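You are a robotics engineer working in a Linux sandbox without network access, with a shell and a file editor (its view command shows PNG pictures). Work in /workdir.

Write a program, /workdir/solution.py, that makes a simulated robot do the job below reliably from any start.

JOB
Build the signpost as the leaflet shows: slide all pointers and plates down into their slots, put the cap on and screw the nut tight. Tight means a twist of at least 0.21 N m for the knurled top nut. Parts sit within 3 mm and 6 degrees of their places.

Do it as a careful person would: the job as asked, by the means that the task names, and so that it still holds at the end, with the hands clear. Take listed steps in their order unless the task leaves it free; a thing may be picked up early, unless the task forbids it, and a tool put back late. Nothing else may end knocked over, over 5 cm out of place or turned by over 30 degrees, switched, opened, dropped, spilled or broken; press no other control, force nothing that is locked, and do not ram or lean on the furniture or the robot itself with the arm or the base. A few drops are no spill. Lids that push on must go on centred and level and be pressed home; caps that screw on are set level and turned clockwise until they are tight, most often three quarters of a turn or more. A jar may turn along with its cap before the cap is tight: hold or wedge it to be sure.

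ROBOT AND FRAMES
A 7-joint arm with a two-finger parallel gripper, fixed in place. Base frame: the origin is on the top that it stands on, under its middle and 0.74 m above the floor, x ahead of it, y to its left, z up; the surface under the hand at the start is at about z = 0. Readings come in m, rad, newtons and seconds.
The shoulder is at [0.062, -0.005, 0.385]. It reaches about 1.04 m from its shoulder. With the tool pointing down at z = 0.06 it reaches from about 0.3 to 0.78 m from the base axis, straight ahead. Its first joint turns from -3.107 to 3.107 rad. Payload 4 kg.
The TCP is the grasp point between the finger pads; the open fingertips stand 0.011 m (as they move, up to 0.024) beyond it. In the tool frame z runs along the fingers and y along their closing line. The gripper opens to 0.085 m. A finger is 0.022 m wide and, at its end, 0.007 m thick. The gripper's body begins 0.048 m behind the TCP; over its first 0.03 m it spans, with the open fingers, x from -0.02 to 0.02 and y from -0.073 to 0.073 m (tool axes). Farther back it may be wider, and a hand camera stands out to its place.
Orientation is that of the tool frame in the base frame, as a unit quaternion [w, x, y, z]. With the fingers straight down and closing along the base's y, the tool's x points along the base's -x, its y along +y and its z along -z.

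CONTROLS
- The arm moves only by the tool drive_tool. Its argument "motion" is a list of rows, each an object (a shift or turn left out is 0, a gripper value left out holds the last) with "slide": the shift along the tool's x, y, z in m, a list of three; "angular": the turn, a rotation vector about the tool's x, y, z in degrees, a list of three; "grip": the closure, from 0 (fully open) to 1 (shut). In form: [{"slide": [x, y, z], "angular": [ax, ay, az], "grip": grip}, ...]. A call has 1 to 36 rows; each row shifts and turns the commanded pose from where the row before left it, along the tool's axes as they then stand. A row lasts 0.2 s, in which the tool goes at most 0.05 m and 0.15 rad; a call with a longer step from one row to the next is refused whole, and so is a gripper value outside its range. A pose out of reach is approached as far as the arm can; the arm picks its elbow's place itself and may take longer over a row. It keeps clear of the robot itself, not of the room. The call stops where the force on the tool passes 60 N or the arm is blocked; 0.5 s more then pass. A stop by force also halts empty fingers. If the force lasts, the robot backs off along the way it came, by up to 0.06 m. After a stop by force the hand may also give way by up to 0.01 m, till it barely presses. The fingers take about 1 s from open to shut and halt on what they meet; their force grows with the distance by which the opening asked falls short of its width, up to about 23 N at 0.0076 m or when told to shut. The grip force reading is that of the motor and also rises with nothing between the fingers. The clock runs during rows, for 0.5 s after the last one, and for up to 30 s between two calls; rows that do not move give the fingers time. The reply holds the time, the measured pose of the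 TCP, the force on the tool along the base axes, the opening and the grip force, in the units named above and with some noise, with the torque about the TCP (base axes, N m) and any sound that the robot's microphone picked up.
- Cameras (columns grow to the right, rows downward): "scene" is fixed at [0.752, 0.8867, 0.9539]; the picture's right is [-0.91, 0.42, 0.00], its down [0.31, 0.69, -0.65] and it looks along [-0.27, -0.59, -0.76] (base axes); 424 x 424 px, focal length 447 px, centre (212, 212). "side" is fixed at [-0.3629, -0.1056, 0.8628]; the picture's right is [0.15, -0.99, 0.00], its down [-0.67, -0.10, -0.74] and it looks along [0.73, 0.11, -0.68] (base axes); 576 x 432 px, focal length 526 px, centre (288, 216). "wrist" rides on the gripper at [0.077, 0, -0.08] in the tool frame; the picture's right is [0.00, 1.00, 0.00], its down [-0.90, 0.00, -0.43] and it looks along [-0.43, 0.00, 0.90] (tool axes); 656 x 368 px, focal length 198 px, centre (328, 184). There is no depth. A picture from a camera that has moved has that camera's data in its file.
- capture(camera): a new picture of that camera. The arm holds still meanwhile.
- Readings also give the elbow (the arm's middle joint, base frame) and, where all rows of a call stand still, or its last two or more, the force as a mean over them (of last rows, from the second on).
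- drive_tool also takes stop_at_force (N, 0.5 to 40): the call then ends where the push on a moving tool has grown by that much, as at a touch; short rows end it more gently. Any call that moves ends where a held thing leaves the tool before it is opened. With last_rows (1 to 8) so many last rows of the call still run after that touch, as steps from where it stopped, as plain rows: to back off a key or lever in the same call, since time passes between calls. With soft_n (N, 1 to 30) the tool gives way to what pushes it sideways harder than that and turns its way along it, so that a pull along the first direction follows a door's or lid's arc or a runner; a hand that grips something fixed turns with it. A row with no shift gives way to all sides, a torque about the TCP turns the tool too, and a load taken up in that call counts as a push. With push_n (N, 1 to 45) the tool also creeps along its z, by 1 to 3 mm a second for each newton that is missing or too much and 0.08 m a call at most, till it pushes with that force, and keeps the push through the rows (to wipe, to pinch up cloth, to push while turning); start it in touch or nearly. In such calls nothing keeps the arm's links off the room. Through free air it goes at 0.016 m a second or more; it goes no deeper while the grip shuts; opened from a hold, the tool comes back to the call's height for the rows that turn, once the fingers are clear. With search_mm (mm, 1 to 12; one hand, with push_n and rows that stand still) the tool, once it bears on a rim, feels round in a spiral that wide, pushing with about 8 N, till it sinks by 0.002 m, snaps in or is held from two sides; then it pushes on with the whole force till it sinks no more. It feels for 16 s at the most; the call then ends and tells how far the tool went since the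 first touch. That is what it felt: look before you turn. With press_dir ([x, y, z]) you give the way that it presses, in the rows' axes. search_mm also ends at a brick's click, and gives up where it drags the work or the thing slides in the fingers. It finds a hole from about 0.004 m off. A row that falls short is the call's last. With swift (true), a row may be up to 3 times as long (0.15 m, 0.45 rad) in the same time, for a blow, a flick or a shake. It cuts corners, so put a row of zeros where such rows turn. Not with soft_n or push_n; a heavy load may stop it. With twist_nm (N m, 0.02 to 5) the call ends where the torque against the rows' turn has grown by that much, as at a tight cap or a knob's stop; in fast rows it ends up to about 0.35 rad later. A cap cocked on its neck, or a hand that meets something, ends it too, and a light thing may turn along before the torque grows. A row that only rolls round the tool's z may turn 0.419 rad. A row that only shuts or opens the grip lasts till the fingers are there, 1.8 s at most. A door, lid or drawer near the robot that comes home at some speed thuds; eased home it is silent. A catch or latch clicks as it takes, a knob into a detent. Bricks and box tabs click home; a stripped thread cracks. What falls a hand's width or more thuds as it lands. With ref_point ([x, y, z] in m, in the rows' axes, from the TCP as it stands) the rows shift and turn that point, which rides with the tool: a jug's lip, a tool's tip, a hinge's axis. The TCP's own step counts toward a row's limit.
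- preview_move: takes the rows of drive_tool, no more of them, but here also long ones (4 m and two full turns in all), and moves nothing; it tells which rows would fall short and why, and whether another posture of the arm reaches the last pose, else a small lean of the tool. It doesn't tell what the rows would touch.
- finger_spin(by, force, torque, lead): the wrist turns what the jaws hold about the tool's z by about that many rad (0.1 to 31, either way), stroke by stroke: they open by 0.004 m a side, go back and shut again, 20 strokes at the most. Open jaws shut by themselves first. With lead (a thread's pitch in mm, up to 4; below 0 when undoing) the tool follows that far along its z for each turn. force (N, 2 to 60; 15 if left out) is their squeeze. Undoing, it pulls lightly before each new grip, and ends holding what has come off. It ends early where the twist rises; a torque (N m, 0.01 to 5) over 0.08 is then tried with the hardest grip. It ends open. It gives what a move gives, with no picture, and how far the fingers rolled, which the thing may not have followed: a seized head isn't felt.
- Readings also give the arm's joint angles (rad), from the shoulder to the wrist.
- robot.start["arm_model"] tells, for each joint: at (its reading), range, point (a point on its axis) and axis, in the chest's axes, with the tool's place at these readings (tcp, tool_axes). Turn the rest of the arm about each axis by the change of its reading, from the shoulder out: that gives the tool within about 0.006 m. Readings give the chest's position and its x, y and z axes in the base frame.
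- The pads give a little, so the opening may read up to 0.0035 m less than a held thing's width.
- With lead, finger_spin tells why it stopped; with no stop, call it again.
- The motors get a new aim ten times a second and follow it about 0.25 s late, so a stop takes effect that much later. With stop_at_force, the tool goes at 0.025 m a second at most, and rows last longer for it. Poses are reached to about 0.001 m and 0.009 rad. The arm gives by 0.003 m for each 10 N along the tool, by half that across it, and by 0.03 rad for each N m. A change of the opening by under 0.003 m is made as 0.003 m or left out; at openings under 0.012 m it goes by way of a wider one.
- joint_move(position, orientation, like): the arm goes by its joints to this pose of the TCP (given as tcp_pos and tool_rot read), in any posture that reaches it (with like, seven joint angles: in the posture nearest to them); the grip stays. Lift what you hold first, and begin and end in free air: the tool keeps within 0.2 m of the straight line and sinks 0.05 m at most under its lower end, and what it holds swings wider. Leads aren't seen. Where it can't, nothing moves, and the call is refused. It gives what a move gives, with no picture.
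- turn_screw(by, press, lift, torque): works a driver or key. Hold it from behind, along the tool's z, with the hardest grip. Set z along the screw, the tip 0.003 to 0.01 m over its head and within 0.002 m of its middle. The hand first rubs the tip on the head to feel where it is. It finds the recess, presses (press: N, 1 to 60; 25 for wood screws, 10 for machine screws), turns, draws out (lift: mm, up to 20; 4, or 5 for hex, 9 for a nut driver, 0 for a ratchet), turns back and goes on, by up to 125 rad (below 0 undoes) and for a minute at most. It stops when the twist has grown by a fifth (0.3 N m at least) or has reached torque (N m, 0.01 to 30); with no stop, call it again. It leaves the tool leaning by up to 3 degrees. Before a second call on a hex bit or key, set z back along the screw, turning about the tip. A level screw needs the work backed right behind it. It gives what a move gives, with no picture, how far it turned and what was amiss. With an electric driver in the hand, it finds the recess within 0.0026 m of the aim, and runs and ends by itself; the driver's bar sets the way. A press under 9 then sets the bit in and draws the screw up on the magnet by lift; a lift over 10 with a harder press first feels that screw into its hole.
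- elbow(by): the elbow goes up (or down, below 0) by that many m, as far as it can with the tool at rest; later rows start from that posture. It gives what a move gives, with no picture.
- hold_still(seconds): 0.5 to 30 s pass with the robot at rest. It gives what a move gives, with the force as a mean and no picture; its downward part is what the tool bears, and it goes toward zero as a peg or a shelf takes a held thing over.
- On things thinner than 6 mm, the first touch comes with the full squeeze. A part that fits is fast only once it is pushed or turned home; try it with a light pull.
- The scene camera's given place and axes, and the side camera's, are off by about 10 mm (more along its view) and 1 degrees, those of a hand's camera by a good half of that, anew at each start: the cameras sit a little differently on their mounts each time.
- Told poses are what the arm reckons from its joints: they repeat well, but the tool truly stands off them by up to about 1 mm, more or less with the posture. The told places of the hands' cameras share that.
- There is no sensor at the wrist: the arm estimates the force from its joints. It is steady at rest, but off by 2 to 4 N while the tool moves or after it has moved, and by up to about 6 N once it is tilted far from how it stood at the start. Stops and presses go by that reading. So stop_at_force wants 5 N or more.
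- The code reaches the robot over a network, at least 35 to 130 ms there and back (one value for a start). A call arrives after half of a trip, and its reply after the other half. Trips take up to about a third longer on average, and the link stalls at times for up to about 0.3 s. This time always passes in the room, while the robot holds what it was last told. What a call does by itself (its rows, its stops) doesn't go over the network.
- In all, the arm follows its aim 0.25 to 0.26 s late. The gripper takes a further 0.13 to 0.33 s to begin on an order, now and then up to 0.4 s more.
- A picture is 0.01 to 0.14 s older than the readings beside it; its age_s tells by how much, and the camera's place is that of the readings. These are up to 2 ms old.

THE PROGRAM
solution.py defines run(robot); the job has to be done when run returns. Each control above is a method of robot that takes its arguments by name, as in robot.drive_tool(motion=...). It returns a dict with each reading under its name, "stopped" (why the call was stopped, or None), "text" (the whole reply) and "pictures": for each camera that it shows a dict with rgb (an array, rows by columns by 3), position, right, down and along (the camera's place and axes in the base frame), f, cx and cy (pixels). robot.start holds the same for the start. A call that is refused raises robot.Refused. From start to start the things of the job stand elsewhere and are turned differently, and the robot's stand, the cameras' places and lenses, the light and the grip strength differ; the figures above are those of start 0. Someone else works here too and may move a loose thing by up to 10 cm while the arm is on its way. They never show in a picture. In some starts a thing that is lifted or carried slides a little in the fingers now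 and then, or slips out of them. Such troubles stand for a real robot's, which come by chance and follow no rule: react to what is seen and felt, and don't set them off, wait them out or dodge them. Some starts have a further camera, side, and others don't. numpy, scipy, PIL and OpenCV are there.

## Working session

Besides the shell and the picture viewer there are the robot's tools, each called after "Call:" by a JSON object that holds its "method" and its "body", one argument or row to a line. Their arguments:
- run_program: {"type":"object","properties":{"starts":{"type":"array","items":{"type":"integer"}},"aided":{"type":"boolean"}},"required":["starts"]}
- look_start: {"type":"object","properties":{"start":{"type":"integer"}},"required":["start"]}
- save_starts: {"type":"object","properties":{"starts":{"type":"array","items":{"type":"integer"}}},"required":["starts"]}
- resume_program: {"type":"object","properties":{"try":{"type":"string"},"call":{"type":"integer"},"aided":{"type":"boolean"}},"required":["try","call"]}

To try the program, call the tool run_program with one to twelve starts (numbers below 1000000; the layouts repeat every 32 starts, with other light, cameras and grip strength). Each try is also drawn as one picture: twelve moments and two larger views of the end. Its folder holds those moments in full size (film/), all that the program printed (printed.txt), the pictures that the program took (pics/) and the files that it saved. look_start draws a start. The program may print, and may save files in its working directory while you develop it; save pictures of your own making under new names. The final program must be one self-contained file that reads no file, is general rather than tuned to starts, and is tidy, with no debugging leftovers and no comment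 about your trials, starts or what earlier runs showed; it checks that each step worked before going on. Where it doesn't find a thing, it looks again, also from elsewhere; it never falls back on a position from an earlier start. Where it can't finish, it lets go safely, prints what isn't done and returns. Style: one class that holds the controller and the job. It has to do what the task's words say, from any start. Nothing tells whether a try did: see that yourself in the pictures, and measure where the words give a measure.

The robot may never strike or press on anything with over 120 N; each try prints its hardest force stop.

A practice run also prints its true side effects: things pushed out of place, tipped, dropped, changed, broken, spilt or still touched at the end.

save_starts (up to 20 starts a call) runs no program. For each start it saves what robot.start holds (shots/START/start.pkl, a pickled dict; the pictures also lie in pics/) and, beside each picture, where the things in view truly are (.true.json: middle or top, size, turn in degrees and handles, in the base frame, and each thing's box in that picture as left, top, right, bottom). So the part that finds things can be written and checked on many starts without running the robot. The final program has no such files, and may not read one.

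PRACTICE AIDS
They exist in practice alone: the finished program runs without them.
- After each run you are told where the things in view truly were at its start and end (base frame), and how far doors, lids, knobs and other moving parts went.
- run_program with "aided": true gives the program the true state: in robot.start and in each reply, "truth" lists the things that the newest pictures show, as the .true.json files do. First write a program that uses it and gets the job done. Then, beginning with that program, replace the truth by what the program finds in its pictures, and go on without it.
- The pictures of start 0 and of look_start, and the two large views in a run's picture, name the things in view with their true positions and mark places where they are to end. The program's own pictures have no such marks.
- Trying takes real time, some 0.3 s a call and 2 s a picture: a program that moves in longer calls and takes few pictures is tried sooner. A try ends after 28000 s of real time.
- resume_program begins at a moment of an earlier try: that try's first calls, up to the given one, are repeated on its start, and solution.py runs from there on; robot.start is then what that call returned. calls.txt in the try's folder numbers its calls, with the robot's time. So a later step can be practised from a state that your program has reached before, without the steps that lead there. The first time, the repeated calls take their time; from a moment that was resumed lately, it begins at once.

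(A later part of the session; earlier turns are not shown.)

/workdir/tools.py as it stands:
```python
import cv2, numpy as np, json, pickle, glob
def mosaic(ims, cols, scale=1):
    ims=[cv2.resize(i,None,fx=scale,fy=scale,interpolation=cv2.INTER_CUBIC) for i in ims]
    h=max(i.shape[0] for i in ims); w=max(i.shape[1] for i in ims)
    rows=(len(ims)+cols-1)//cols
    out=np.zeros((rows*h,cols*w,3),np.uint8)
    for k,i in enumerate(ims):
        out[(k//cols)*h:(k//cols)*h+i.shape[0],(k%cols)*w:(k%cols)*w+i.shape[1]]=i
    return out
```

Call:
{"method": "run_program", "body": {
  "starts": [132,133,134,135,136,137,138,139,140,141,142,144],
  "aided": false
}}

```text
start 132: the program ran to its end; ended at 1121 s after 535 calls; force stops 0; side effects: none; picture: runs/059_start132/film.png
truly, at the start (base frame, m): yellow pointer middle [0.513, 0.064, 0.028], turned 134.0 degrees; pink pointer middle [0.312, 0.441, 0.034], turned 10.0 degrees; brown pointer middle [0.358, 0.029, 0.04], turned -96.0 degrees; blue pointer middle [0.267, 0.755, 0.04], turned 84.0 degrees; red pointer middle [0.424, 0.721, 0.028], turned 71.0 degrees; green pointer middle [0.313, 0.532, 0.028], turned -19.0 degrees; snowflake plate middle [0.448, 0.327, 0.051], turned 1.0 degrees; house name plate middle [0.448, 0.237, 0.051], turned 1.0 degrees; post cap middle [0.151, 0.322, 0.008], turned 108.0 degrees; knurled top nut middle [0.169, 0.589, 0.013], turned 156.0 degrees
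truly, at the end (base frame, m): yellow pointer middle [0.26, 0.286, 0.186], turned -90.0 degrees; pink pointer middle [0.26, 0.286, 0.131], turned -90.0 degrees; brown pointer middle [0.26, 0.286, 0.076], turned -90.0 degrees; blue pointer middle [0.26, 0.514, 0.186], turned 90.0 degrees; red pointer middle [0.26, 0.514, 0.131], turned 90.0 degrees; green pointer middle [0.26, 0.514, 0.076], turned 90.0 degrees; snowflake plate middle [0.277, 0.4, 0.091], turned 0.0 degrees; house name plate middle [0.277, 0.4, 0.174], turned 0.0 degrees; post cap middle [0.26, 0.4, 0.225], turned 90.0 degrees; knurled top nut middle [0.26, 0.4, 0.246], turned 109.0 degrees; plate stand middle [0.448, 0.282, 0.013], turned 91.0 degrees

start 133: the program ran to its end; ended at 1666 s after 814 calls; force stops 0; side effects: none; picture: runs/059_start133/film.png
truly, at the start (base frame, m): yellow pointer middle [0.287, -0.292, 0.04], turned 93.0 degrees; pink pointer middle [0.178, -0.228, 0.028], turned -90.0 degrees; brown pointer middle [0.309, 0.044, 0.031], turned 95.0 degrees; blue pointer middle [0.17, 0.518, 0.019], turned 138.0 degrees; red pointer middle [0.418, 0.516, 0.028], turned -101.0 degrees; green pointer middle [0.241, 0.37, 0.028], turned 7.0 degrees; snowflake plate middle [0.441, 0.097, 0.051], turned 19.0 degrees; house name plate middle [0.47, 0.012, 0.051], turned 19.0 degrees; post cap middle [0.287, 0.253, 0.008], turned -93.0 degrees; knurled top nut middle [0.212, 0.243, 0.013], turned -48.0 degrees
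truly, at the end (base frame, m): yellow pointer middle [0.26, 0.036, 0.186], turned -90.0 degrees; pink pointer middle [0.26, 0.036, 0.131], turned -90.0 degrees; brown pointer middle [0.26, 0.036, 0.076], turned -90.0 degrees; blue pointer middle [0.26, 0.264, 0.186], turned 90.0 degrees; red pointer middle [0.261, 0.264, 0.131], turned 90.0 degrees; green pointer middle [0.26, 0.264, 0.076], turned 90.0 degrees; snowflake plate middle [0.277, 0.15, 0.091], turned 0.0 degrees; house name plate middle [0.277, 0.15, 0.174], turned 0.0 degrees; post cap middle [0.26, 0.15, 0.225], turned -90.0 degrees; knurled top nut middle [0.26, 0.15, 0.246], turned -36.0 degrees; plate stand middle [0.456, 0.055, 0.013], turned 109.0 degrees
Setback: the arm stopped: the held thing left the tool; the commanded pose is now the measured one.
Setback: the arm stopped: the held thing left the tool; the commanded pose is now the measured one.
Setback: the blue pointer would not go in.
Setback: the arm stopped: stopped in row 6: the held thing left the tool; the commanded pose is now the measured one.

start 134: the program ran to its end; ended at 5685 s after 2109 calls; force stops 0; side effects: none; picture: runs/059_start134/film.png
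truly, at the start (base frame, m): yellow pointer middle [0.556, 0.419, 0.005], turned -7.0 degrees; pink pointer middle [0.454, 0.142, 0.028], turned 16.0 degrees; brown pointer middle [0.057, 0.352, 0.011], turned -78.0 degrees; blue pointer middle [0.782, 0.185, 0.04], turned -10.0 degrees; red pointer middle [0.788, 0.04, 0.01], turned -46.0 degrees; green pointer middle [0.553, 0.275, 0.028], turned -151.0 degrees; snowflake plate middle [0.399, 0.234, 0.051], turned -88.0 degrees; house name plate middle [0.309, 0.231, 0.051], turned -88.0 degrees; post cap middle [0.751, 0.408, 0.008], turned 122.0 degrees; knurled top nut middle [0.406, 0.366, 0.013], turned 123.0 degrees
truly, at the end (base frame, m): yellow pointer middle [0.3, 0.305, 0.103], turned 90.0 degrees; pink pointer middle [0.454, 0.142, 0.028], turned 16.0 degrees; brown pointer middle [0.615, 0.256, 0.056], turned -91.0 degrees; blue pointer middle [0.782, 0.185, 0.04], turned -10.0 degrees; red pointer middle [0.788, 0.04, 0.01], turned -46.0 degrees; green pointer middle [0.614, 0.34, 0.076], turned 0.0 degrees; snowflake plate middle [0.399, 0.234, 0.051], turned -88.0 degrees; house name plate middle [0.309, 0.231, 0.051], turned -88.0 degrees; post cap middle [0.451, 0.491, 0.008], turned -180.0 degrees; knurled top nut middle [0.351, 0.441, 0.013], turned 140.0 degrees; pointer stand middle [0.77, 0.187, 0.014], turned -10.0 degrees
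Setback: the green pointer is not in the hand.
Setback: the brown pointer was not found.
Setback: the brown pointer was not found.
Setback: the brown pointer was not found.
Setback: the brown pointer was not found.
Setback: the brown pointer was not found.
Setback: the brown pointer was not found.
Setback: the brown pointer was not found.
Setback: the brown pointer was not found.
Setback: the brown pointer was not found.
Setback: the brown pointer was not found.
Setback: the brown pointer was not found.
Setback: the brown pointer was not found.
Setback: the brown pointer was not found.
Setback: the brown pointer was not found.
Setback: the brown pointer was not found.
Setback: the brown pointer was not found.
Setback: the brown pointer was not found.
Setback: the brown pointer was not found.
Setback: the brown pointer was not found.
Setback: the brown pointer was not found.
Not done: brown pointer, red pointer, pink pointer, blue pointer, yellow pointer, snowflake plate, house name plate, post cap, knurled top nut

start 135: the program ran to its end; ended at 1351 s after 671 calls; force stops 0; side effects: none; picture: runs/059_start135/film.png
truly, at the start (base frame, m): yellow pointer middle [0.241, 0.173, 0.034], turned -176.0 degrees; pink pointer middle [0.475, 0.123, 0.04], turned 89.0 degrees; brown pointer middle [0.387, 0.197, 0.04], turned 101.0 degrees; blue pointer middle [0.353, -0.592, 0.04], turned -87.0 degrees; red pointer middle [0.299, -0.595, 0.04], turned -87.0 degrees; green pointer middle [0.148, -0.324, 0.028], turned 76.0 degrees; snowflake plate middle [0.237, -0.159, 0.051], turned -168.0 degrees; house name plate middle [0.219, -0.071, 0.051], turned -168.0 degrees; post cap middle [0.116, -0.539, 0.008], turned 47.0 degrees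; knurled top nut middle [0.287, -0.402, 0.013], turned -80.0 degrees
truly, at the end (base frame, m): yellow pointer middle [0.34, -0.086, 0.186], turned 90.0 degrees; pink pointer middle [0.34, -0.086, 0.131], turned 90.0 degrees; brown pointer middle [0.34, -0.086, 0.076], turned 90.0 degrees; blue pointer middle [0.34, -0.314, 0.186], turned -90.0 degrees; red pointer middle [0.34, -0.314, 0.131], turned -90.0 degrees; green pointer middle [0.34, -0.314, 0.076], turned -90.0 degrees; snowflake plate middle [0.323, -0.2, 0.091], turned 180.0 degrees; house name plate middle [0.323, -0.2, 0.174], turned 180.0 degrees; post cap middle [0.34, -0.2, 0.225], turned 90.0 degrees; knurled top nut middle [0.34, -0.2, 0.246], turned -62.0 degrees; plate stand middle [0.228, -0.115, 0.013], turned -78.0 degrees
Setback: the yellow pointer would not go in.

start 136: the program ran to its end; ended at 1089 s after 553 calls; force stops 0; side effects: none; picture: runs/059_start136/film.png
truly, at the start (base frame, m): yellow pointer middle [0.542, 0.349, 0.028], turned 104.0 degrees; pink pointer middle [0.78, 0.021, 0.028], turned 60.0 degrees; brown pointer middle [0.747, 0.174, 0.04], turned 77.0 degrees; blue pointer middle [0.246, -0.373, 0.028], turned -148.0 degrees; red pointer middle [0.407, -0.121, 0.031], turned -142.0 degrees; green pointer middle [0.281, -0.175, 0.028], turned 131.0 degrees; snowflake plate middle [0.402, 0.14, 0.051], turned 112.0 degrees; house name plate middle [0.486, 0.174, 0.051], turned 112.0 degrees; post cap middle [0.346, 0.003, 0.008], turned -145.0 degrees; knurled top nut middle [0.521, 0.041, 0.013], turned -66.0 degrees
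truly, at the end (base frame, m): yellow pointer middle [0.533, 0.052, 0.186], turned 45.0 degrees; pink pointer middle [0.533, 0.053, 0.131], turned 45.0 degrees; brown pointer middle [0.533, 0.052, 0.076], turned 45.0 degrees; blue pointer middle [0.372, -0.109, 0.186], turned -135.0 degrees; red pointer middle [0.372, -0.109, 0.131], turned -135.0 degrees; green pointer middle [0.372, -0.109, 0.076], turned -135.0 degrees; snowflake plate middle [0.441, -0.016, 0.091], turned 135.0 degrees; house name plate middle [0.44, -0.017, 0.174], turned 135.0 degrees; post cap middle [0.453, -0.028, 0.225], turned 135.0 degrees; knurled top nut middle [0.453, -0.028, 0.246], turned -77.0 degrees; plate stand middle [0.444, 0.157, 0.013], turned -158.0 degrees; pointer stand middle [0.71, 0.109, 0.014], turned -110.0 degrees

start 137: the program ran to its end; ended at 1219 s after 598 calls; force stops 0; side effects: none; picture: runs/059_start137/film.png
truly, at the start (base frame, m): yellow pointer middle [0.408, 0.684, 0.04], turned 73.0 degrees; pink pointer middle [0.523, 0.519, 0.028], turned 87.0 degrees; brown pointer middle [0.181, 0.644, 0.028], turned 78.0 degrees; blue pointer middle [0.226, -0.143, 0.005], turned -93.0 degrees; red pointer middle [0.328, 0.202, 0.028], turned 13.0 degrees; green pointer middle [0.346, -0.092, 0.04], turned -72.0 degrees; snowflake plate middle [0.232, 0.341, 0.051], turned 172.0 degrees; house name plate middle [0.245, 0.43, 0.051], turned 172.0 degrees; post cap middle [0.4, 0.083, 0.008], turned 161.0 degrees; knurled top nut middle [0.169, 0.116, 0.013], turned -143.0 degrees
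truly, at the end (base frame, m): yellow pointer middle [0.339, 0.414, 0.186], turned 90.0 degrees; pink pointer middle [0.34, 0.414, 0.131], turned 90.0 degrees; brown pointer middle [0.34, 0.414, 0.076], turned 90.0 degrees; blue pointer middle [0.34, 0.186, 0.186], turned -90.0 degrees; red pointer middle [0.34, 0.186, 0.131], turned -90.0 degrees; green pointer middle [0.34, 0.186, 0.076], turned -90.0 degrees; snowflake plate middle [0.323, 0.3, 0.091], turned -179.0 degrees; house name plate middle [0.322, 0.3, 0.174], turned 180.0 degrees; post cap middle [0.34, 0.3, 0.225], turned -180.0 degrees; knurled top nut middle [0.34, 0.3, 0.246], turned -15.0 degrees; plate stand middle [0.238, 0.385, 0.013], turned -98.0 degrees

start 138: the program ran to its end; ended at 1272 s after 613 calls; force stops 0; side effects: none; picture: runs/059_start138/film.png
truly, at the start (base frame, m): yellow pointer middle [0.352, -0.183, 0.04], turned 75.0 degrees; pink pointer middle [0.247, 0.132, 0.028], turned 100.0 degrees; brown pointer middle [0.485, 0.207, 0.028], turned -24.0 degrees; blue pointer middle [0.203, 0.528, 0.028], turned 71.0 degrees; red pointer middle [0.389, 0.413, 0.034], turned -82.0 degrees; green pointer middle [0.284, 0.592, 0.04], turned 92.0 degrees; snowflake plate middle [0.466, 0.085, 0.051], turned 9.0 degrees; house name plate middle [0.481, -0.003, 0.051], turned 9.0 degrees; post cap middle [0.545, 0.33, 0.008], turned -37.0 degrees; knurled top nut middle [0.549, 0.43, 0.013], turned 176.0 degrees; plate stand middle [0.474, 0.041, 0.013], turned 99.0 degrees
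truly, at the end (base frame, m): yellow pointer middle [0.31, 0.086, 0.186], turned -90.0 degrees; pink pointer middle [0.31, 0.086, 0.131], turned -90.0 degrees; brown pointer middle [0.31, 0.086, 0.076], turned -90.0 degrees; blue pointer middle [0.31, 0.314, 0.186], turned 90.0 degrees; red pointer middle [0.31, 0.314, 0.131], turned 90.0 degrees; green pointer middle [0.31, 0.314, 0.076], turned 90.0 degrees; snowflake plate middle [0.327, 0.2, 0.091], turned 0.0 degrees; house name plate middle [0.327, 0.2, 0.174], turned 0.0 degrees; post cap middle [0.31, 0.2, 0.225], turned 0.0 degrees; knurled top nut middle [0.31, 0.2, 0.246], turned -155.0 degrees; plate stand middle [0.474, 0.041, 0.013], turned 99.0 degrees
Setback: the arm stopped: the held thing left the tool; the commanded pose is now the measured one.
Setback: no clear way for the arm.

start 139: the program ran to its end; ended at 1211 s after 563 calls; force stops 0; side effects: none; picture: runs/059_start139/film.png
truly, at the start (base frame, m): yellow pointer middle [0.599, 0.129, 0.028], turned -5.0 degrees; pink pointer middle [0.365, 0.123, 0.028], turned -3.0 degrees; brown pointer middle [0.018, 0.348, 0.028], turned 140.0 degrees; blue pointer middle [0.824, 0.329, 0.028], turned -3.0 degrees; red pointer middle [0.746, 0.143, 0.028], turned -81.0 degrees; green pointer middle [0.539, 0.374, 0.034], turned -14.0 degrees; snowflake plate middle [0.386, 0.243, 0.051], turned -113.0 degrees; house name plate middle [0.303, 0.278, 0.051], turned -113.0 degrees; post cap middle [0.611, 0.27, 0.008], turned 113.0 degrees; knurled top nut middle [0.525, 0.215, 0.013], turned -122.0 degrees
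truly, at the end (base frame, m): yellow pointer middle [0.386, 0.339, 0.186], turned 180.0 degrees; pink pointer middle [0.386, 0.34, 0.131], turned 180.0 degrees; brown pointer middle [0.386, 0.34, 0.076], turned 180.0 degrees; blue pointer middle [0.614, 0.34, 0.186], turned 0.0 degrees; red pointer middle [0.614, 0.34, 0.131], turned 0.0 degrees; green pointer middle [0.614, 0.34, 0.076], turned 0.0 degrees; snowflake plate middle [0.5, 0.322, 0.091], turned -90.0 degrees; house name plate middle [0.5, 0.322, 0.174], turned -90.0 degrees; post cap middle [0.5, 0.339, 0.225], turned 90.0 degrees; knurled top nut middle [0.5, 0.34, 0.246], turned -62.0 degrees; plate stand middle [0.345, 0.261, 0.013], turned -23.0 degrees; leaflet middle [0.735, 0.596, 0.133], turned -13.0 degrees

start 140: the program ran to its end; ended at 3291 s after 1378 calls; force stops 0; side effects: none; picture: runs/059_start140/film.png
truly, at the start (base frame, m): yellow pointer middle [0.219, -0.232, 0.04], turned -97.0 degrees; pink pointer middle [0.434, -0.228, 0.028], turned -84.0 degrees; brown pointer middle [0.165, -0.225, 0.04], turned -97.0 degrees; blue pointer middle [0.473, 0.522, 0.005], turned 147.0 degrees; red pointer middle [0.234, 0.281, 0.028], turned -104.0 degrees; green pointer middle [0.486, 0.245, 0.028], turned -18.0 degrees; snowflake plate middle [0.439, 0.078, 0.051], turned 4.0 degrees; house name plate middle [0.446, -0.011, 0.051], turned 4.0 degrees; post cap middle [0.341, 0.023, 0.008], turned 76.0 degrees; knurled top nut middle [0.395, 0.342, 0.013], turned -31.0 degrees
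truly, at the end (base frame, m): yellow pointer middle [0.249, 0.073, 0.097], turned -109.0 degrees; pink pointer middle [0.26, 0.036, 0.131], turned -90.0 degrees; brown pointer middle [0.26, 0.036, 0.076], turned -90.0 degrees; blue pointer middle [0.261, 0.264, 0.186], turned 90.0 degrees; red pointer middle [0.26, 0.264, 0.131], turned 90.0 degrees; green pointer middle [0.26, 0.264, 0.076], turned 90.0 degrees; snowflake plate middle [0.439, 0.078, 0.051], turned 4.0 degrees; house name plate middle [0.446, -0.011, 0.051], turned 4.0 degrees; post cap middle [0.341, 0.023, 0.008], turned 76.0 degrees; knurled top nut middle [0.395, 0.342, 0.013], turned -31.0 degrees; leaflet middle [0.003, 0.474, 0.133], turned 104.0 degrees; plate stand middle [0.443, 0.033, 0.013], turned 94.0 degrees; pointer stand middle [0.299, 0.522, 0.014], turned 82.0 degrees
Setback: the yellow pointer is not in the hand.
Setback: the yellow pointer is not on the post.
Setback: no hold on the yellow pointer was in reach.
Setback: the yellow pointer was not found.
Setback: the yellow pointer was not found.
Setback: no hold on the yellow pointer was in reach.
Setback: no hold on the yellow pointer was in reach.
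Setback: the yellow pointer was not found.
Setback: the yellow pointer was not found.
Setback: no hold on the yellow pointer was in reach.
Setback: no hold on the yellow pointer was in reach.
Setback: the yellow pointer was not found.
Setback: no hold on the yellow pointer was in reach.
Setback: no hold on the yellow pointer was in reach.
Setback: no hold on the yellow pointer was in reach.
Setback: no hold on the yellow pointer was in reach.
Setback: the yellow pointer was not found.
Setback: the yellow pointer was not found.
Setback: the arm stopped: it fell short.
Setback: no hold on the yellow pointer was in reach.
Not done: yellow pointer, snowflake plate, house name plate, post cap, knurled top nut

start 141: the program ran to its end; ended at 3092 s after 1375 calls; force stops 0; side effects: none; picture: runs/059_start141/film.png
truly, at the start (base frame, m): yellow pointer middle [0.335, 0.271, 0.032], turned -175.0 degrees; pink pointer middle [0.241, 0.434, 0.03], turned 75.0 degrees; brown pointer middle [0.336, -0.15, 0.04], turned 115.0 degrees; blue pointer middle [0.158, 0.646, 0.028], turned 107.0 degrees; red pointer middle [0.447, 0.638, 0.035], turned -150.0 degrees; green pointer middle [0.285, 0.794, 0.037], turned 100.0 degrees; snowflake plate middle [0.437, 0.196, 0.051], turned -20.0 degrees; house name plate middle [0.406, 0.112, 0.051], turned -20.0 degrees; post cap middle [0.377, 0.505, 0.008], turned -88.0 degrees; knurled top nut middle [0.456, 0.37, 0.013], turned 134.0 degrees
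truly, at the end (base frame, m): yellow pointer middle [0.26, 0.186, 0.186], turned -90.0 degrees; pink pointer middle [0.26, 0.186, 0.131], turned -90.0 degrees; brown pointer middle [0.26, 0.186, 0.076], turned -90.0 degrees; blue pointer middle [0.26, 0.414, 0.186], turned 90.0 degrees; red pointer middle [0.26, 0.414, 0.131], turned 90.0 degrees; green pointer middle [0.26, 0.414, 0.076], turned 90.0 degrees; snowflake plate middle [0.277, 0.3, 0.091], turned 0.0 degrees; house name plate middle [0.277, 0.3, 0.174], turned 0.0 degrees; post cap middle [0.26, 0.3, 0.225], turned -90.0 degrees; knurled top nut middle [0.26, 0.3, 0.246], turned 172.0 degrees; plate stand middle [0.421, 0.154, 0.013], turned 70.0 degrees
Setback: the arm stopped: the arm was blocked (forearm on the robot's body); the commanded pose is now the measured one.
Setback: the arm stopped: the arm was blocked (forearm on the robot's body); the commanded pose is now the measured one.
Setback: the arm stopped: the held thing left the tool; the commanded pose is now the measured one.
Setback: the arm stopped: the held thing left the tool; the commanded pose is now the measured one.
Setback: the brown pointer was not found.
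Setback: the brown pointer was not found.
Setback: the brown pointer was not found.
Setback: the brown pointer was not found.
Setback: the brown pointer was not found.
Setback: the brown pointer was not found.
Setback: the arm stopped: the held thing left the tool; the commanded pose is now the measured one.
Setback: no hold on the post cap was in reach.
Setback: the arm stopped: stopped in row 7: the held thing left the tool; the commanded pose is now the measured one.
Setback: the arm stopped: the held thing left the tool; the commanded pose is now the measured one.
Setback: the arm stopped: stopped in row 4: the held thing left the tool; the commanded pose is now the measured one.
Setback: the arm stopped: the held thing left the tool; the commanded pose is now the measured one.

start 142: the program ran to its end; ended at 1364 s after 667 calls; force stops 0; side effects: none; picture: runs/059_start142/film.png
truly, at the start (base frame, m): yellow pointer middle [0.277, 0.331, 0.04], turned -175.0 degrees; pink pointer middle [0.413, 0.521, 0.005], turned 7.0 degrees; brown pointer middle [0.4, 0.418, 0.037], turned 8.0 degrees; blue pointer middle [0.607, 0.174, 0.028], turned -129.0 degrees; red pointer middle [0.815, 0.052, 0.011], turned -133.0 degrees; green pointer middle [0.915, 0.395, 0.028], turned -172.0 degrees; snowflake plate middle [0.427, 0.228, 0.051], turned -60.0 degrees; house name plate middle [0.35, 0.182, 0.051], turned -60.0 degrees; post cap middle [0.389, 0.059, 0.008], turned 58.0 degrees; knurled top nut middle [0.643, 0.324, 0.013], turned -34.0 degrees; plate stand middle [0.389, 0.205, 0.013], turned 30.0 degrees
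truly, at the end (base frame, m): yellow pointer middle [0.436, 0.29, 0.186], turned 180.0 degrees; pink pointer middle [0.436, 0.29, 0.131], turned 180.0 degrees; brown pointer middle [0.436, 0.29, 0.076], turned 180.0 degrees; blue pointer middle [0.664, 0.289, 0.186], turned 0.0 degrees; red pointer middle [0.664, 0.289, 0.131], turned 0.0 degrees; green pointer middle [0.664, 0.289, 0.076], turned 0.0 degrees; snowflake plate middle [0.55, 0.273, 0.091], turned -90.0 degrees; house name plate middle [0.55, 0.273, 0.174], turned -90.0 degrees; post cap middle [0.55, 0.29, 0.225], turned 90.0 degrees; knurled top nut middle [0.55, 0.29, 0.246], turned -8.0 degrees; plate stand middle [0.389, 0.205, 0.013], turned 30.0 degrees

start 144: the program ran to its end; ended at 1814 s after 884 calls; force stops 0; side effects: none; picture: runs/059_start144/film.png
truly, at the start (base frame, m): yellow pointer middle [0.384, 0.47, 0.04], turned 75.0 degrees; pink pointer middle [0.472, 0.34, 0.041], turned 61.0 degrees; brown pointer middle [0.438, 0.455, 0.04], turned 75.0 degrees; blue pointer middle [0.342, 0.042, 0.028], turned 47.0 degrees; red pointer middle [0.147, -0.306, 0.005], turned -59.0 degrees; green pointer middle [0.35, -0.164, 0.018], turned -20.0 degrees; snowflake plate middle [0.183, 0.288, 0.051], turned -171.0 degrees; house name plate middle [0.168, 0.376, 0.051], turned -171.0 degrees; post cap middle [0.409, -0.089, 0.008], turned 132.0 degrees; knurled top nut middle [0.178, 0.108, 0.013], turned -105.0 degrees
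truly, at the end (base frame, m): yellow pointer middle [0.34, 0.314, 0.186], turned 90.0 degrees; pink pointer middle [0.34, 0.314, 0.131], turned 90.0 degrees; brown pointer middle [0.34, 0.314, 0.076], turned 90.0 degrees; blue pointer middle [0.34, 0.086, 0.186], turned -90.0 degrees; red pointer middle [0.34, 0.086, 0.131], turned -90.0 degrees; green pointer middle [0.34, 0.086, 0.076], turned -90.0 degrees; snowflake plate middle [0.323, 0.2, 0.091], turned -180.0 degrees; house name plate middle [0.323, 0.2, 0.174], turned 180.0 degrees; post cap middle [0.34, 0.2, 0.225], turned -180.0 degrees; knurled top nut middle [0.34, 0.2, 0.246], turned -29.0 degrees; plate stand middle [0.176, 0.332, 0.013], turned -81.0 degrees; pointer stand middle [0.435, 0.443, 0.014], turned -105.0 degrees
Setback: the arm stopped: the held thing left the tool; the commanded pose is now the measured one.
Setback: the arm stopped: the held thing left the tool; the commanded pose is now the measured one.
Setback: the yellow pointer would not go in.
Setback: the yellow pointer would not go in.
```

View /workdir/runs/059_start134/film.png

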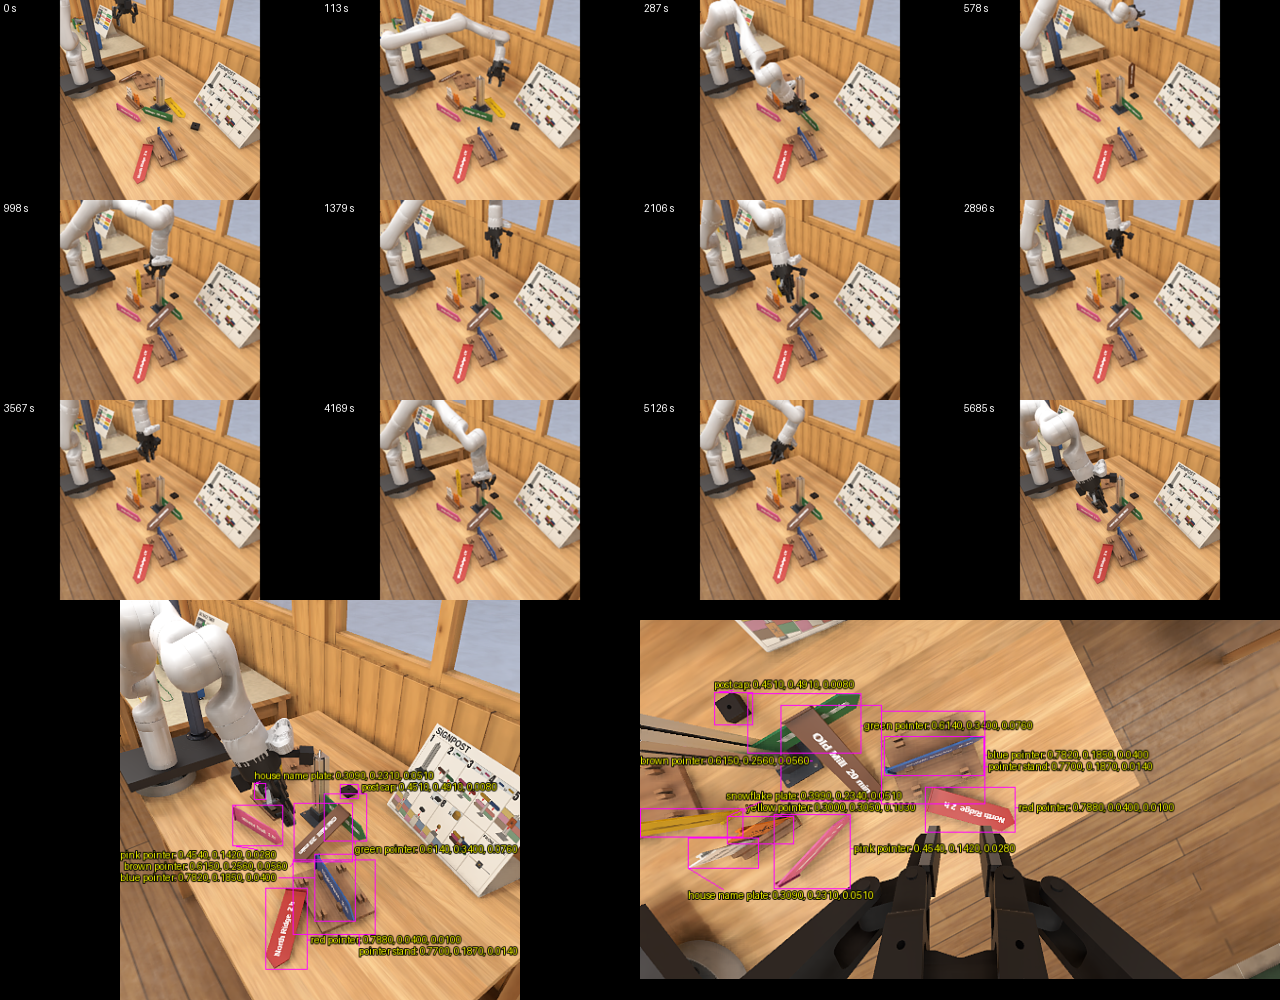

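View /workdir/runs/059_start140/film.png

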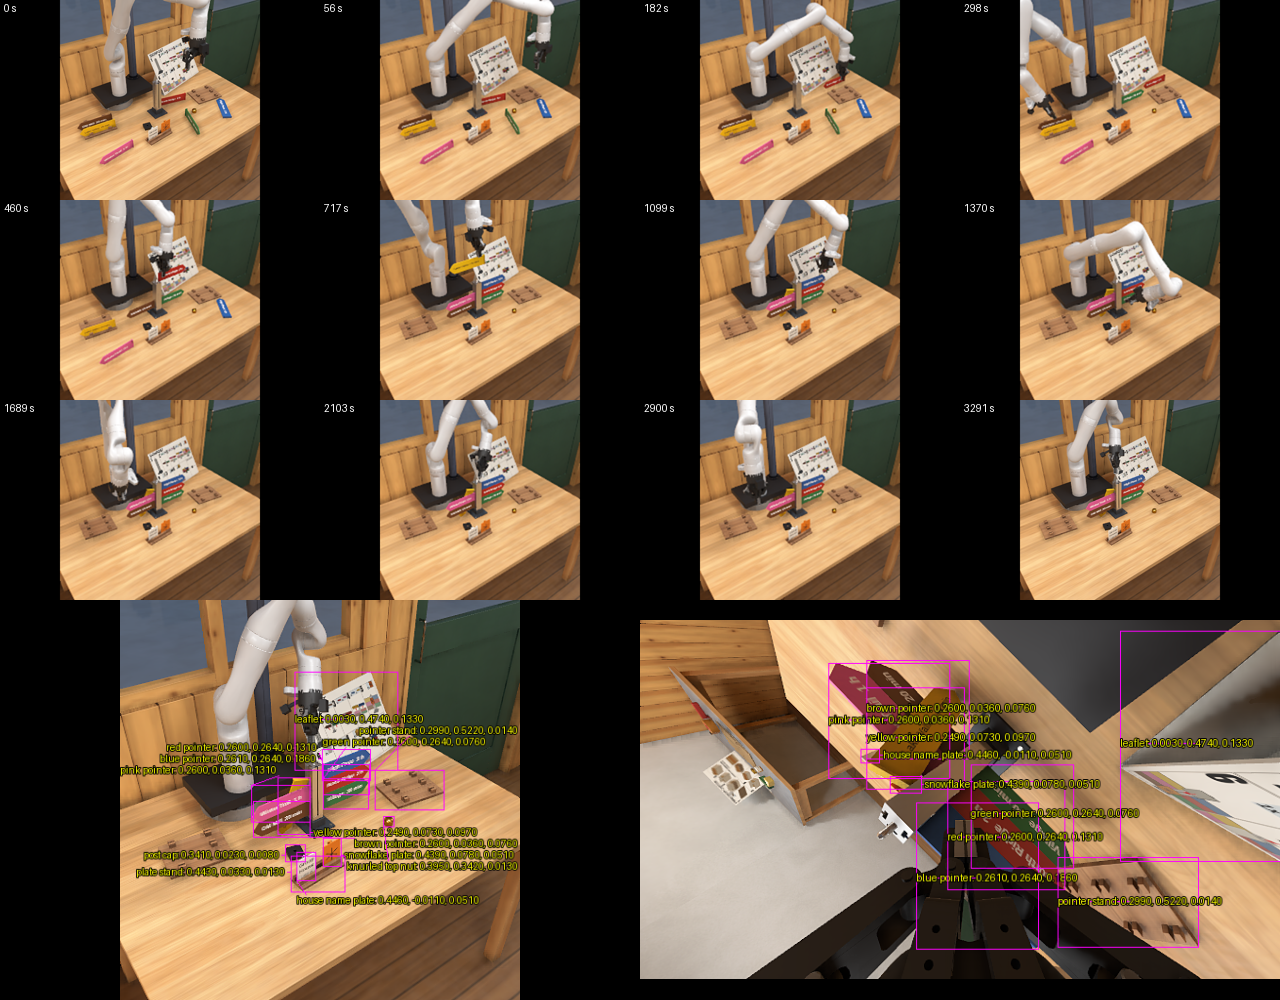

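```bash
cd /workdir; cp solution.py tmp/final_059.py; ls runs/059_start141; head -5 runs/059_start141/calls.txt; grep -n -i "block" runs/059_start141/calls.txt | head; cat dev/mkres.py; cat dev/debug.py; cat dev/trace.py; cat dev/lib.py
```

```text
calls.txt
film
film.png
pics
printed.txt
solution.py
1 0.1 s capture
2 0.1 s capture
3 4.4 s joint_move
4 5.4 s drive_tool
5 5.5 s capture
import sys,pickle,base64,glob
exec(open('/workdir/dev/lib.py').read())
def build(run,n,script,done=()):
    L=pickle.load(open(f'/workdir/runs/{run}/log.pkl','rb'))
    k=max(k for k in L['snaps'] if k<=n); state={'snap':L['snaps'][k],'start':L['start']}
    src=''.join(open(f).read() for f in sorted(glob.glob('/workdir/src/*.py')))+open('/workdir/dev/debug.py').read()+open('/workdir/dev/trace.py').read()
    src+='\nimport base64\nSTATE=pickle.loads(base64.b64decode(%r))\n'%base64.b64encode(pickle.dumps(state))
    src+='''
def resumed(robot):
    robot.start={**STATE['start'],**robot.start}
    spy=Spy(robot); spy.n=%d; b=SignpostBuilder(spy); b.__dict__.update(STATE['snap']); b.aim=b.tool; b.room=fixtures(b.post)
    return b
'''%n
    open('/workdir/solution.py','w').write(src+open(script).read()); print('snap',k,state['snap']['held'],state['snap']['done'])
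build(sys.argv[1],int(sys.argv[2]),sys.argv[3])


# ======== dev only
import pickle, time
LOG=[]
T0=time.time()
NOTES=open('notes.txt','w')
def note(*a): print('[%4.0f|%4.0f]'%(LAST.get('clock',0),time.time()-T0),*a,file=NOTES,flush=True)
LAST={}
class Spy:
    def __init__(s,r): s.r=r; s.start=r.start; s.Refused=r.Refused; s.n=0; s.truth={t['name']:t for t in r.start.get('truth',[])}
    def __getattr__(s,name):
        def call(**k):
            try: rep=getattr(s.r,name)(**k)
            except s.r.Refused as e:
                note('REFUSED',name,e,'from',np.round(LAST['joint angles'],2),'to',np.round(k.get('like',[0]),2),np.round(k.get('position',[0]),3)); raise
            s.n+=1
            if 'clock' in rep: LAST.update(rep)
            if name=='joint_move' and not rep.get('stopped') and np.abs(np.array(rep['joint angles'])-k['like']).max()>.12: note('call',s.n,'POSTURE',np.round(k['like'],2),np.round(rep['joint angles'],2))
            for t in rep.get('truth',[]): s.truth[t['name']]=t
            if name=='capture':
                p=dict(list(rep['pictures'].values())[0]); p['cam']=k['camera']; p['n']=s.n; p['truth']=rep.get('truth'); p['reply']={a:b for a,b in LAST.items() if a not in('pictures','truth','text')}
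                p['rgb']=None; LOG.append(p)
            if rep.get('sound') or 'sound' in rep.get('text',''): note('call',s.n,'SOUND',[l for l in rep['text'].split('\n') if 'sound' in l])
            if rep.get('stopped'): note('call',s.n,name,'STOPPED',rep['stopped'])
            return rep
        return call
def save(extra):
    pickle.dump({'views':LOG,**extra},open('log.pkl','wb'))

def angle_between(a,b): return np.degrees(np.arccos(np.clip(np.dot(a,b),-1,1)))
import traceback
np.set_printoptions(suppress=True,linewidth=200)
def mm(step): return np.round(np.array(step)*[1e3,1e3,1e3,57.3,57.3,57.3],1)
def mid_true(n,P): return apply(P,{'pointer':[.1025,0,0],'plate':[.0055,0,0],'cap':[0,0,.008],'nut':[0,0,.0125],'rack':[0,0,.014],'stand':[0,0,.013],'leaflet':[0,0,.1325]}[kind_of(n)])
def versus(b,n,P):
    t=b.robot.truth.get(n)
    if P is None: return 'None'
    if t is None: return str((mid_true(n,P)*1000).round())
    per={'cap':90,'nut':1e-9,'stand':180}.get(kind_of(n),360)
    return 'd%s yaw%.0f tilt%.0f/%s'%(((mid_true(n,P)-t['centre'])*1000).round().astype(int),(heading(P)-t['yaw']+per/2)%per-per/2,angle_between(P[:3,2],UP),t['tilt'])
def hs(kind,h):
    H=HOLDS[kind]; g=H.grip[h]; z=-g[:3,2]
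    return '(x%.0f z%.0f l%.0f%s%s%s)'%(g[0,3]*1000,g[2,3]*1000,np.degrees(np.arctan2(z[0],np.hypot(z[1],z[2]))),'' if H.fits[h] else '*',' edge' if kind=='pointer' and H.width[h]>.01 else ' T' if H.width[h]<.0039 else '',' tip' if H.tipped[h,2,2]<1 else '')
def wrap(name,after):
    f=getattr(SignpostBuilder,name)
    def g(b,*a,**k):
        r=f(b,*a,**k)
        try: after(b,r,*a,**k)
        except Exception: note(traceback.format_exc())
        return r
    setattr(SignpostBuilder,name,g)
def snap(b):
    return {k:(dict(v) if isinstance(v,dict) else list(v) if isinstance(v,list) else v) for k,v in vars(b).items() if k in('post','mount','things','done','held','on_post','in_hand','grasped','hold','room','aim','tool','angles','opening')}
SNAPS={}
NOMINAL=frame([[0,1,0],[-.903,0,-.4297],[-.4297,0,.903]],[.077,0,-.08])
wrap('find_post',lambda b,r:note(b.robot.n,'post',b.post[:2,3].round(4),round(heading(b.post),1),'lens',mm(step_of(inverse(NOMINAL)@b.mount))))
wrap('refine_post',lambda b,r,v:note(b.robot.n,'post',b.post[:2,3].round(4),round(heading(b.post),1),'lens',mm(step_of(inverse(NOMINAL)@b.mount))))
SC={}; RU={}
_ru=legibility
def legibility(v,n,P):
    r=_ru(v,n,P); RU[n]='%.2f/%.2f'%tuple(r.max(0)); return r
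wrap('search',lambda b,r,n,v,**k:SC.__setitem__(n,round(float(r[0]),2)))
def off(b,n):
    t=b.robot.truth.get(n); P=b.things.get(n)
    return P is None or SC[n]<.45 or (t is not None and np.abs(mid_true(n,P)-t['centre']).max()>.012)
wrap('survey',lambda b,r,v,names:note(b.robot.n,'survey',*['| '+n[:5]+' %.2f '%SC[n]+versus(b,n,b.things.get(n)) for n in names if len(names)==1 or off(b,n)]))
wrap('press_down',lambda b,r,n,h:note(b.robot.n,'PRESSED',n,h))
wrap('screw',lambda b,r,h:note(b.robot.n,' screw',r))
wrap('locate',lambda b,r,n:note(b.robot.n,'locate',n,versus(b,n,b.things.get(n)),SC[n],RU.get(n,'')))
wrap('gauge',lambda b,r:note(b.robot.n,' gauge',hs(kind_of(b.held),b.hold),'w',b.opening,mm(step_of(b.in_hand@HOLDS[kind_of(b.held)].grip[b.hold])),versus(b,b.held,b.tool@b.in_hand),'m',*MATCH) or MATCH.clear())
MATCH=[]
_bf=between_fingers
def between_fingers(*a):
    r=_bf(*a); MATCH.append(round(r[0],2)); return r
wrap('let_go',lambda b,r,P:note(b.robot.n,' let go'))
wrap('height_on_post',lambda b,r,n:note(b.robot.n,'height',n,r and round(r*1000),versus(b,n,b.post@seat_of(n))))
IN=[None]
_feel=SignpostBuilder.feel_in
def feel(b,seat,depth):
    IN[0]=seat; IN[1:]=[[]]
    try: return _feel(b,seat,depth)
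    finally:
        IN[0]=None; note(b.robot.n,'  steps',len(IN[1]),'sight',*SIGHT); SIGHT.clear()
        for l in IN[1]: print('         .',l,file=NOTES)
SignpostBuilder.feel_in=feel
SIGHT=[]
wrap('sight_post',lambda b,r,v:SIGHT.append((r@(b.post@IN[0])[:3,:3]*1000).round(1)[:2]))
def stepped(b,r):
    if IN[0] is None: return
    foot=shift(z=UNDERSIDE[kind_of(b.held)]); G=b.post@shift(z=rise_of(b.held))@IN[0]@foot
    IN[1].append('%d %s lag%s F%s'%(b.robot.n,mm(step_of(inverse(G)@b.tool@b.in_hand@foot)),((b.tool[:3,3]-b.aim[:3,3])@G[:3,:3]*1000).round(1),(np.array(b.reply['force'])@G[:3,:3]).round(1)))
wrap('check_grip',stepped)
_rec=SignpostBuilder.recover
def rec(b):
    import sys; e=sys.exc_info()[1]
    note(b.robot.n,'SETBACK',str(e).replace('; the commanded pose is now the measured one',''),'@',' '.join(f.name for f in traceback.extract_tb(e.__traceback__) if f.name not in('g','feel','attempt'))); _rec(b)
SignpostBuilder.recover=rec
wrap('explore',lambda b,r,*a:note(b.robot.n,'  explored',r and len(r)))
wrap('drag',lambda b,r,n,*a:note(b.robot.n,'DRAGGED',n,b.things[n][:3,3].round(3)))
wrap('park',lambda b,r:note(b.robot.n,' parked'))
wrap('in_the_way',lambda b,r,n:r and note(b.robot.n,'in the way of',n,':',r))
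_read=SignpostBuilder.read
def read_(b,reply):
    SNAPS[getattr(b.robot,'n',0)]=snap(b); return _read(b,reply)
SignpostBuilder.read=read_
def finish(b):
    save({'post':b.post,'mount':b.mount,'truth':b.robot.truth,'snaps':SNAPS,'start':{k:v for k,v in b.robot.start.items() if k not in('pictures','truth')}}); note('end',len(b.done))

_lk=likeness
def likeness(v,sh,c,P):
    r=_lk(v,sh,c,P); LK[:]=[round(float(r),2),len(v),round(float(edge_match(v[0],sh,P,P[None])[0]),2) if len(v)==1 else None]; return r
LK=[]
wrap('pick',lambda b,r,n,v,e:note(b.robot.n,' picked',hs(kind_of(n),b.hold),'last',LK))
import sys,glob,pickle,json,time,types
sys.path.insert(0,'/workdir')
exec(''.join(open(f).read() for f in sorted(glob.glob('/workdir/src/*.py'))))
from tools import mosaic
def truth_pose(t):
    k=kind_of(t['name']); p=shift(*t['centre'])@turn('z',t['yaw'])
    return p@{'pointer':shift(-.1025),'plate':shift(-.0055),'cap':shift(z=-.008),'nut':shift(z=-.0125)}.get(k,np.eye(4))
def run_dir(s):
    return sorted(glob.glob(f'/workdir/runs/00[6-9]_start{s}'))[0]
def load(s):
    d=run_dir(s) if isinstance(s,int) else s; s=int(d.split('start')[-1].strip('/')); L=pickle.load(open(d+'/log.pkl','rb')); L['dir']=d
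    if 'start' not in L: L['start']=pickle.load(open(f'/workdir/shots/{s}/start.pkl','rb'))
    fs=sorted([f for f in glob.glob(d+'/pics/*.png') if '/000_' not in f],key=lambda f:int(f.split('/')[-1].split('_')[0]))
    fs=fs[len(fs)-len(L['views']):] if len(fs)-len(L['views']) in (1,2,3) else fs
    assert len(fs)==len(L['views']),(len(fs),len(L['views']))
    for p,f in zip(L['views'],fs): p['rgb']=cv2.imread(f)[...,::-1].copy(); p['file']=f
    return L
def wrist_view(L,p):
    v=make_view(p); r=p['reply'] or L['start']; v.opening=r['width']; w,x,y,z=r['tool_rot']; v.tool=frame(Rotation.from_quat([x,y,z,w]).as_matrix().T,r['tcp_pos'])
    v.pose=v.pose@L['lens'] if 'lens' in L else v.tool@L['mount']
    links=arm_balls(forward(arm_model(L['start']),np.array(r['joint angles']))[1])[0,:10]
    paint(v.clear,v,[apply(v.tool,q) for q in finger_outlines(v.opening)]+[ball[:3] + ball[3] * grid_of(*[(0.8, 0.8)] * 3) for ball in links],0); v.clear=cv2.erode(v.clear,np.ones((5,5)))
    v.n=p['n']
    if L.get('post') is not None and p['n']>8: v.table=paint(np.zeros_like(v.clear),v,[apply(L['post'],BENCH_TOP.corners[0])],1)
    return v
class Fake:
    def __init__(s,start): s.start=start
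def overlay(v,items,box_=None,scale=6):
    im=np.clip(v.rgb[...,::-1],0,255).astype(np.uint8)
    x0,y0,x1,y1=box_ or (0,0,im.shape[1],im.shape[0])
    im=cv2.resize(im[y0:y1,x0:x1],None,fx=scale,fy=scale,interpolation=cv2.INTER_CUBIC)
    for it in items:
        shape,pose=it[:2]; col=it[2] if len(it)>2 else (0,255,0)
        _,px,_=seen_edges(v,shape,pose,it[3] if len(it)>3 else ())
        for p in px: cv2.circle(im,(int(((p[0]-x0+.5)*scale-.5)*16),int(((p[1]-y0+.5)*scale-.5)*16)),16 if scale>1.5 else 8,col,-1,cv2.LINE_AA,4)
    return im
def mm(step): return np.round(np.array(step)*[1e3,1e3,1e3,57.3,57.3,57.3],2)
np.set_printoptions(suppress=True,linewidth=200)
def state(L,n):
    b=SignpostBuilder(Fake(L['start'])); k=min(k for k in L['snaps'] if k>n) if max(L['snaps'])>n else max(L['snaps']); b.__dict__.update(L['snaps'][k]); b.room[0]=TABLE; return b
def pic(L,n):
    return wrist_view(L,[p for p in L['views'] if p['n']==n][0])

def angle_between(a,b): return np.degrees(np.arccos(np.clip(np.dot(a,b),-1,1)))
_state=state
def state(L,n):
    b=_state(L,n)
    if b.post is not None: b.room=fixtures(b.post)
    return b
```

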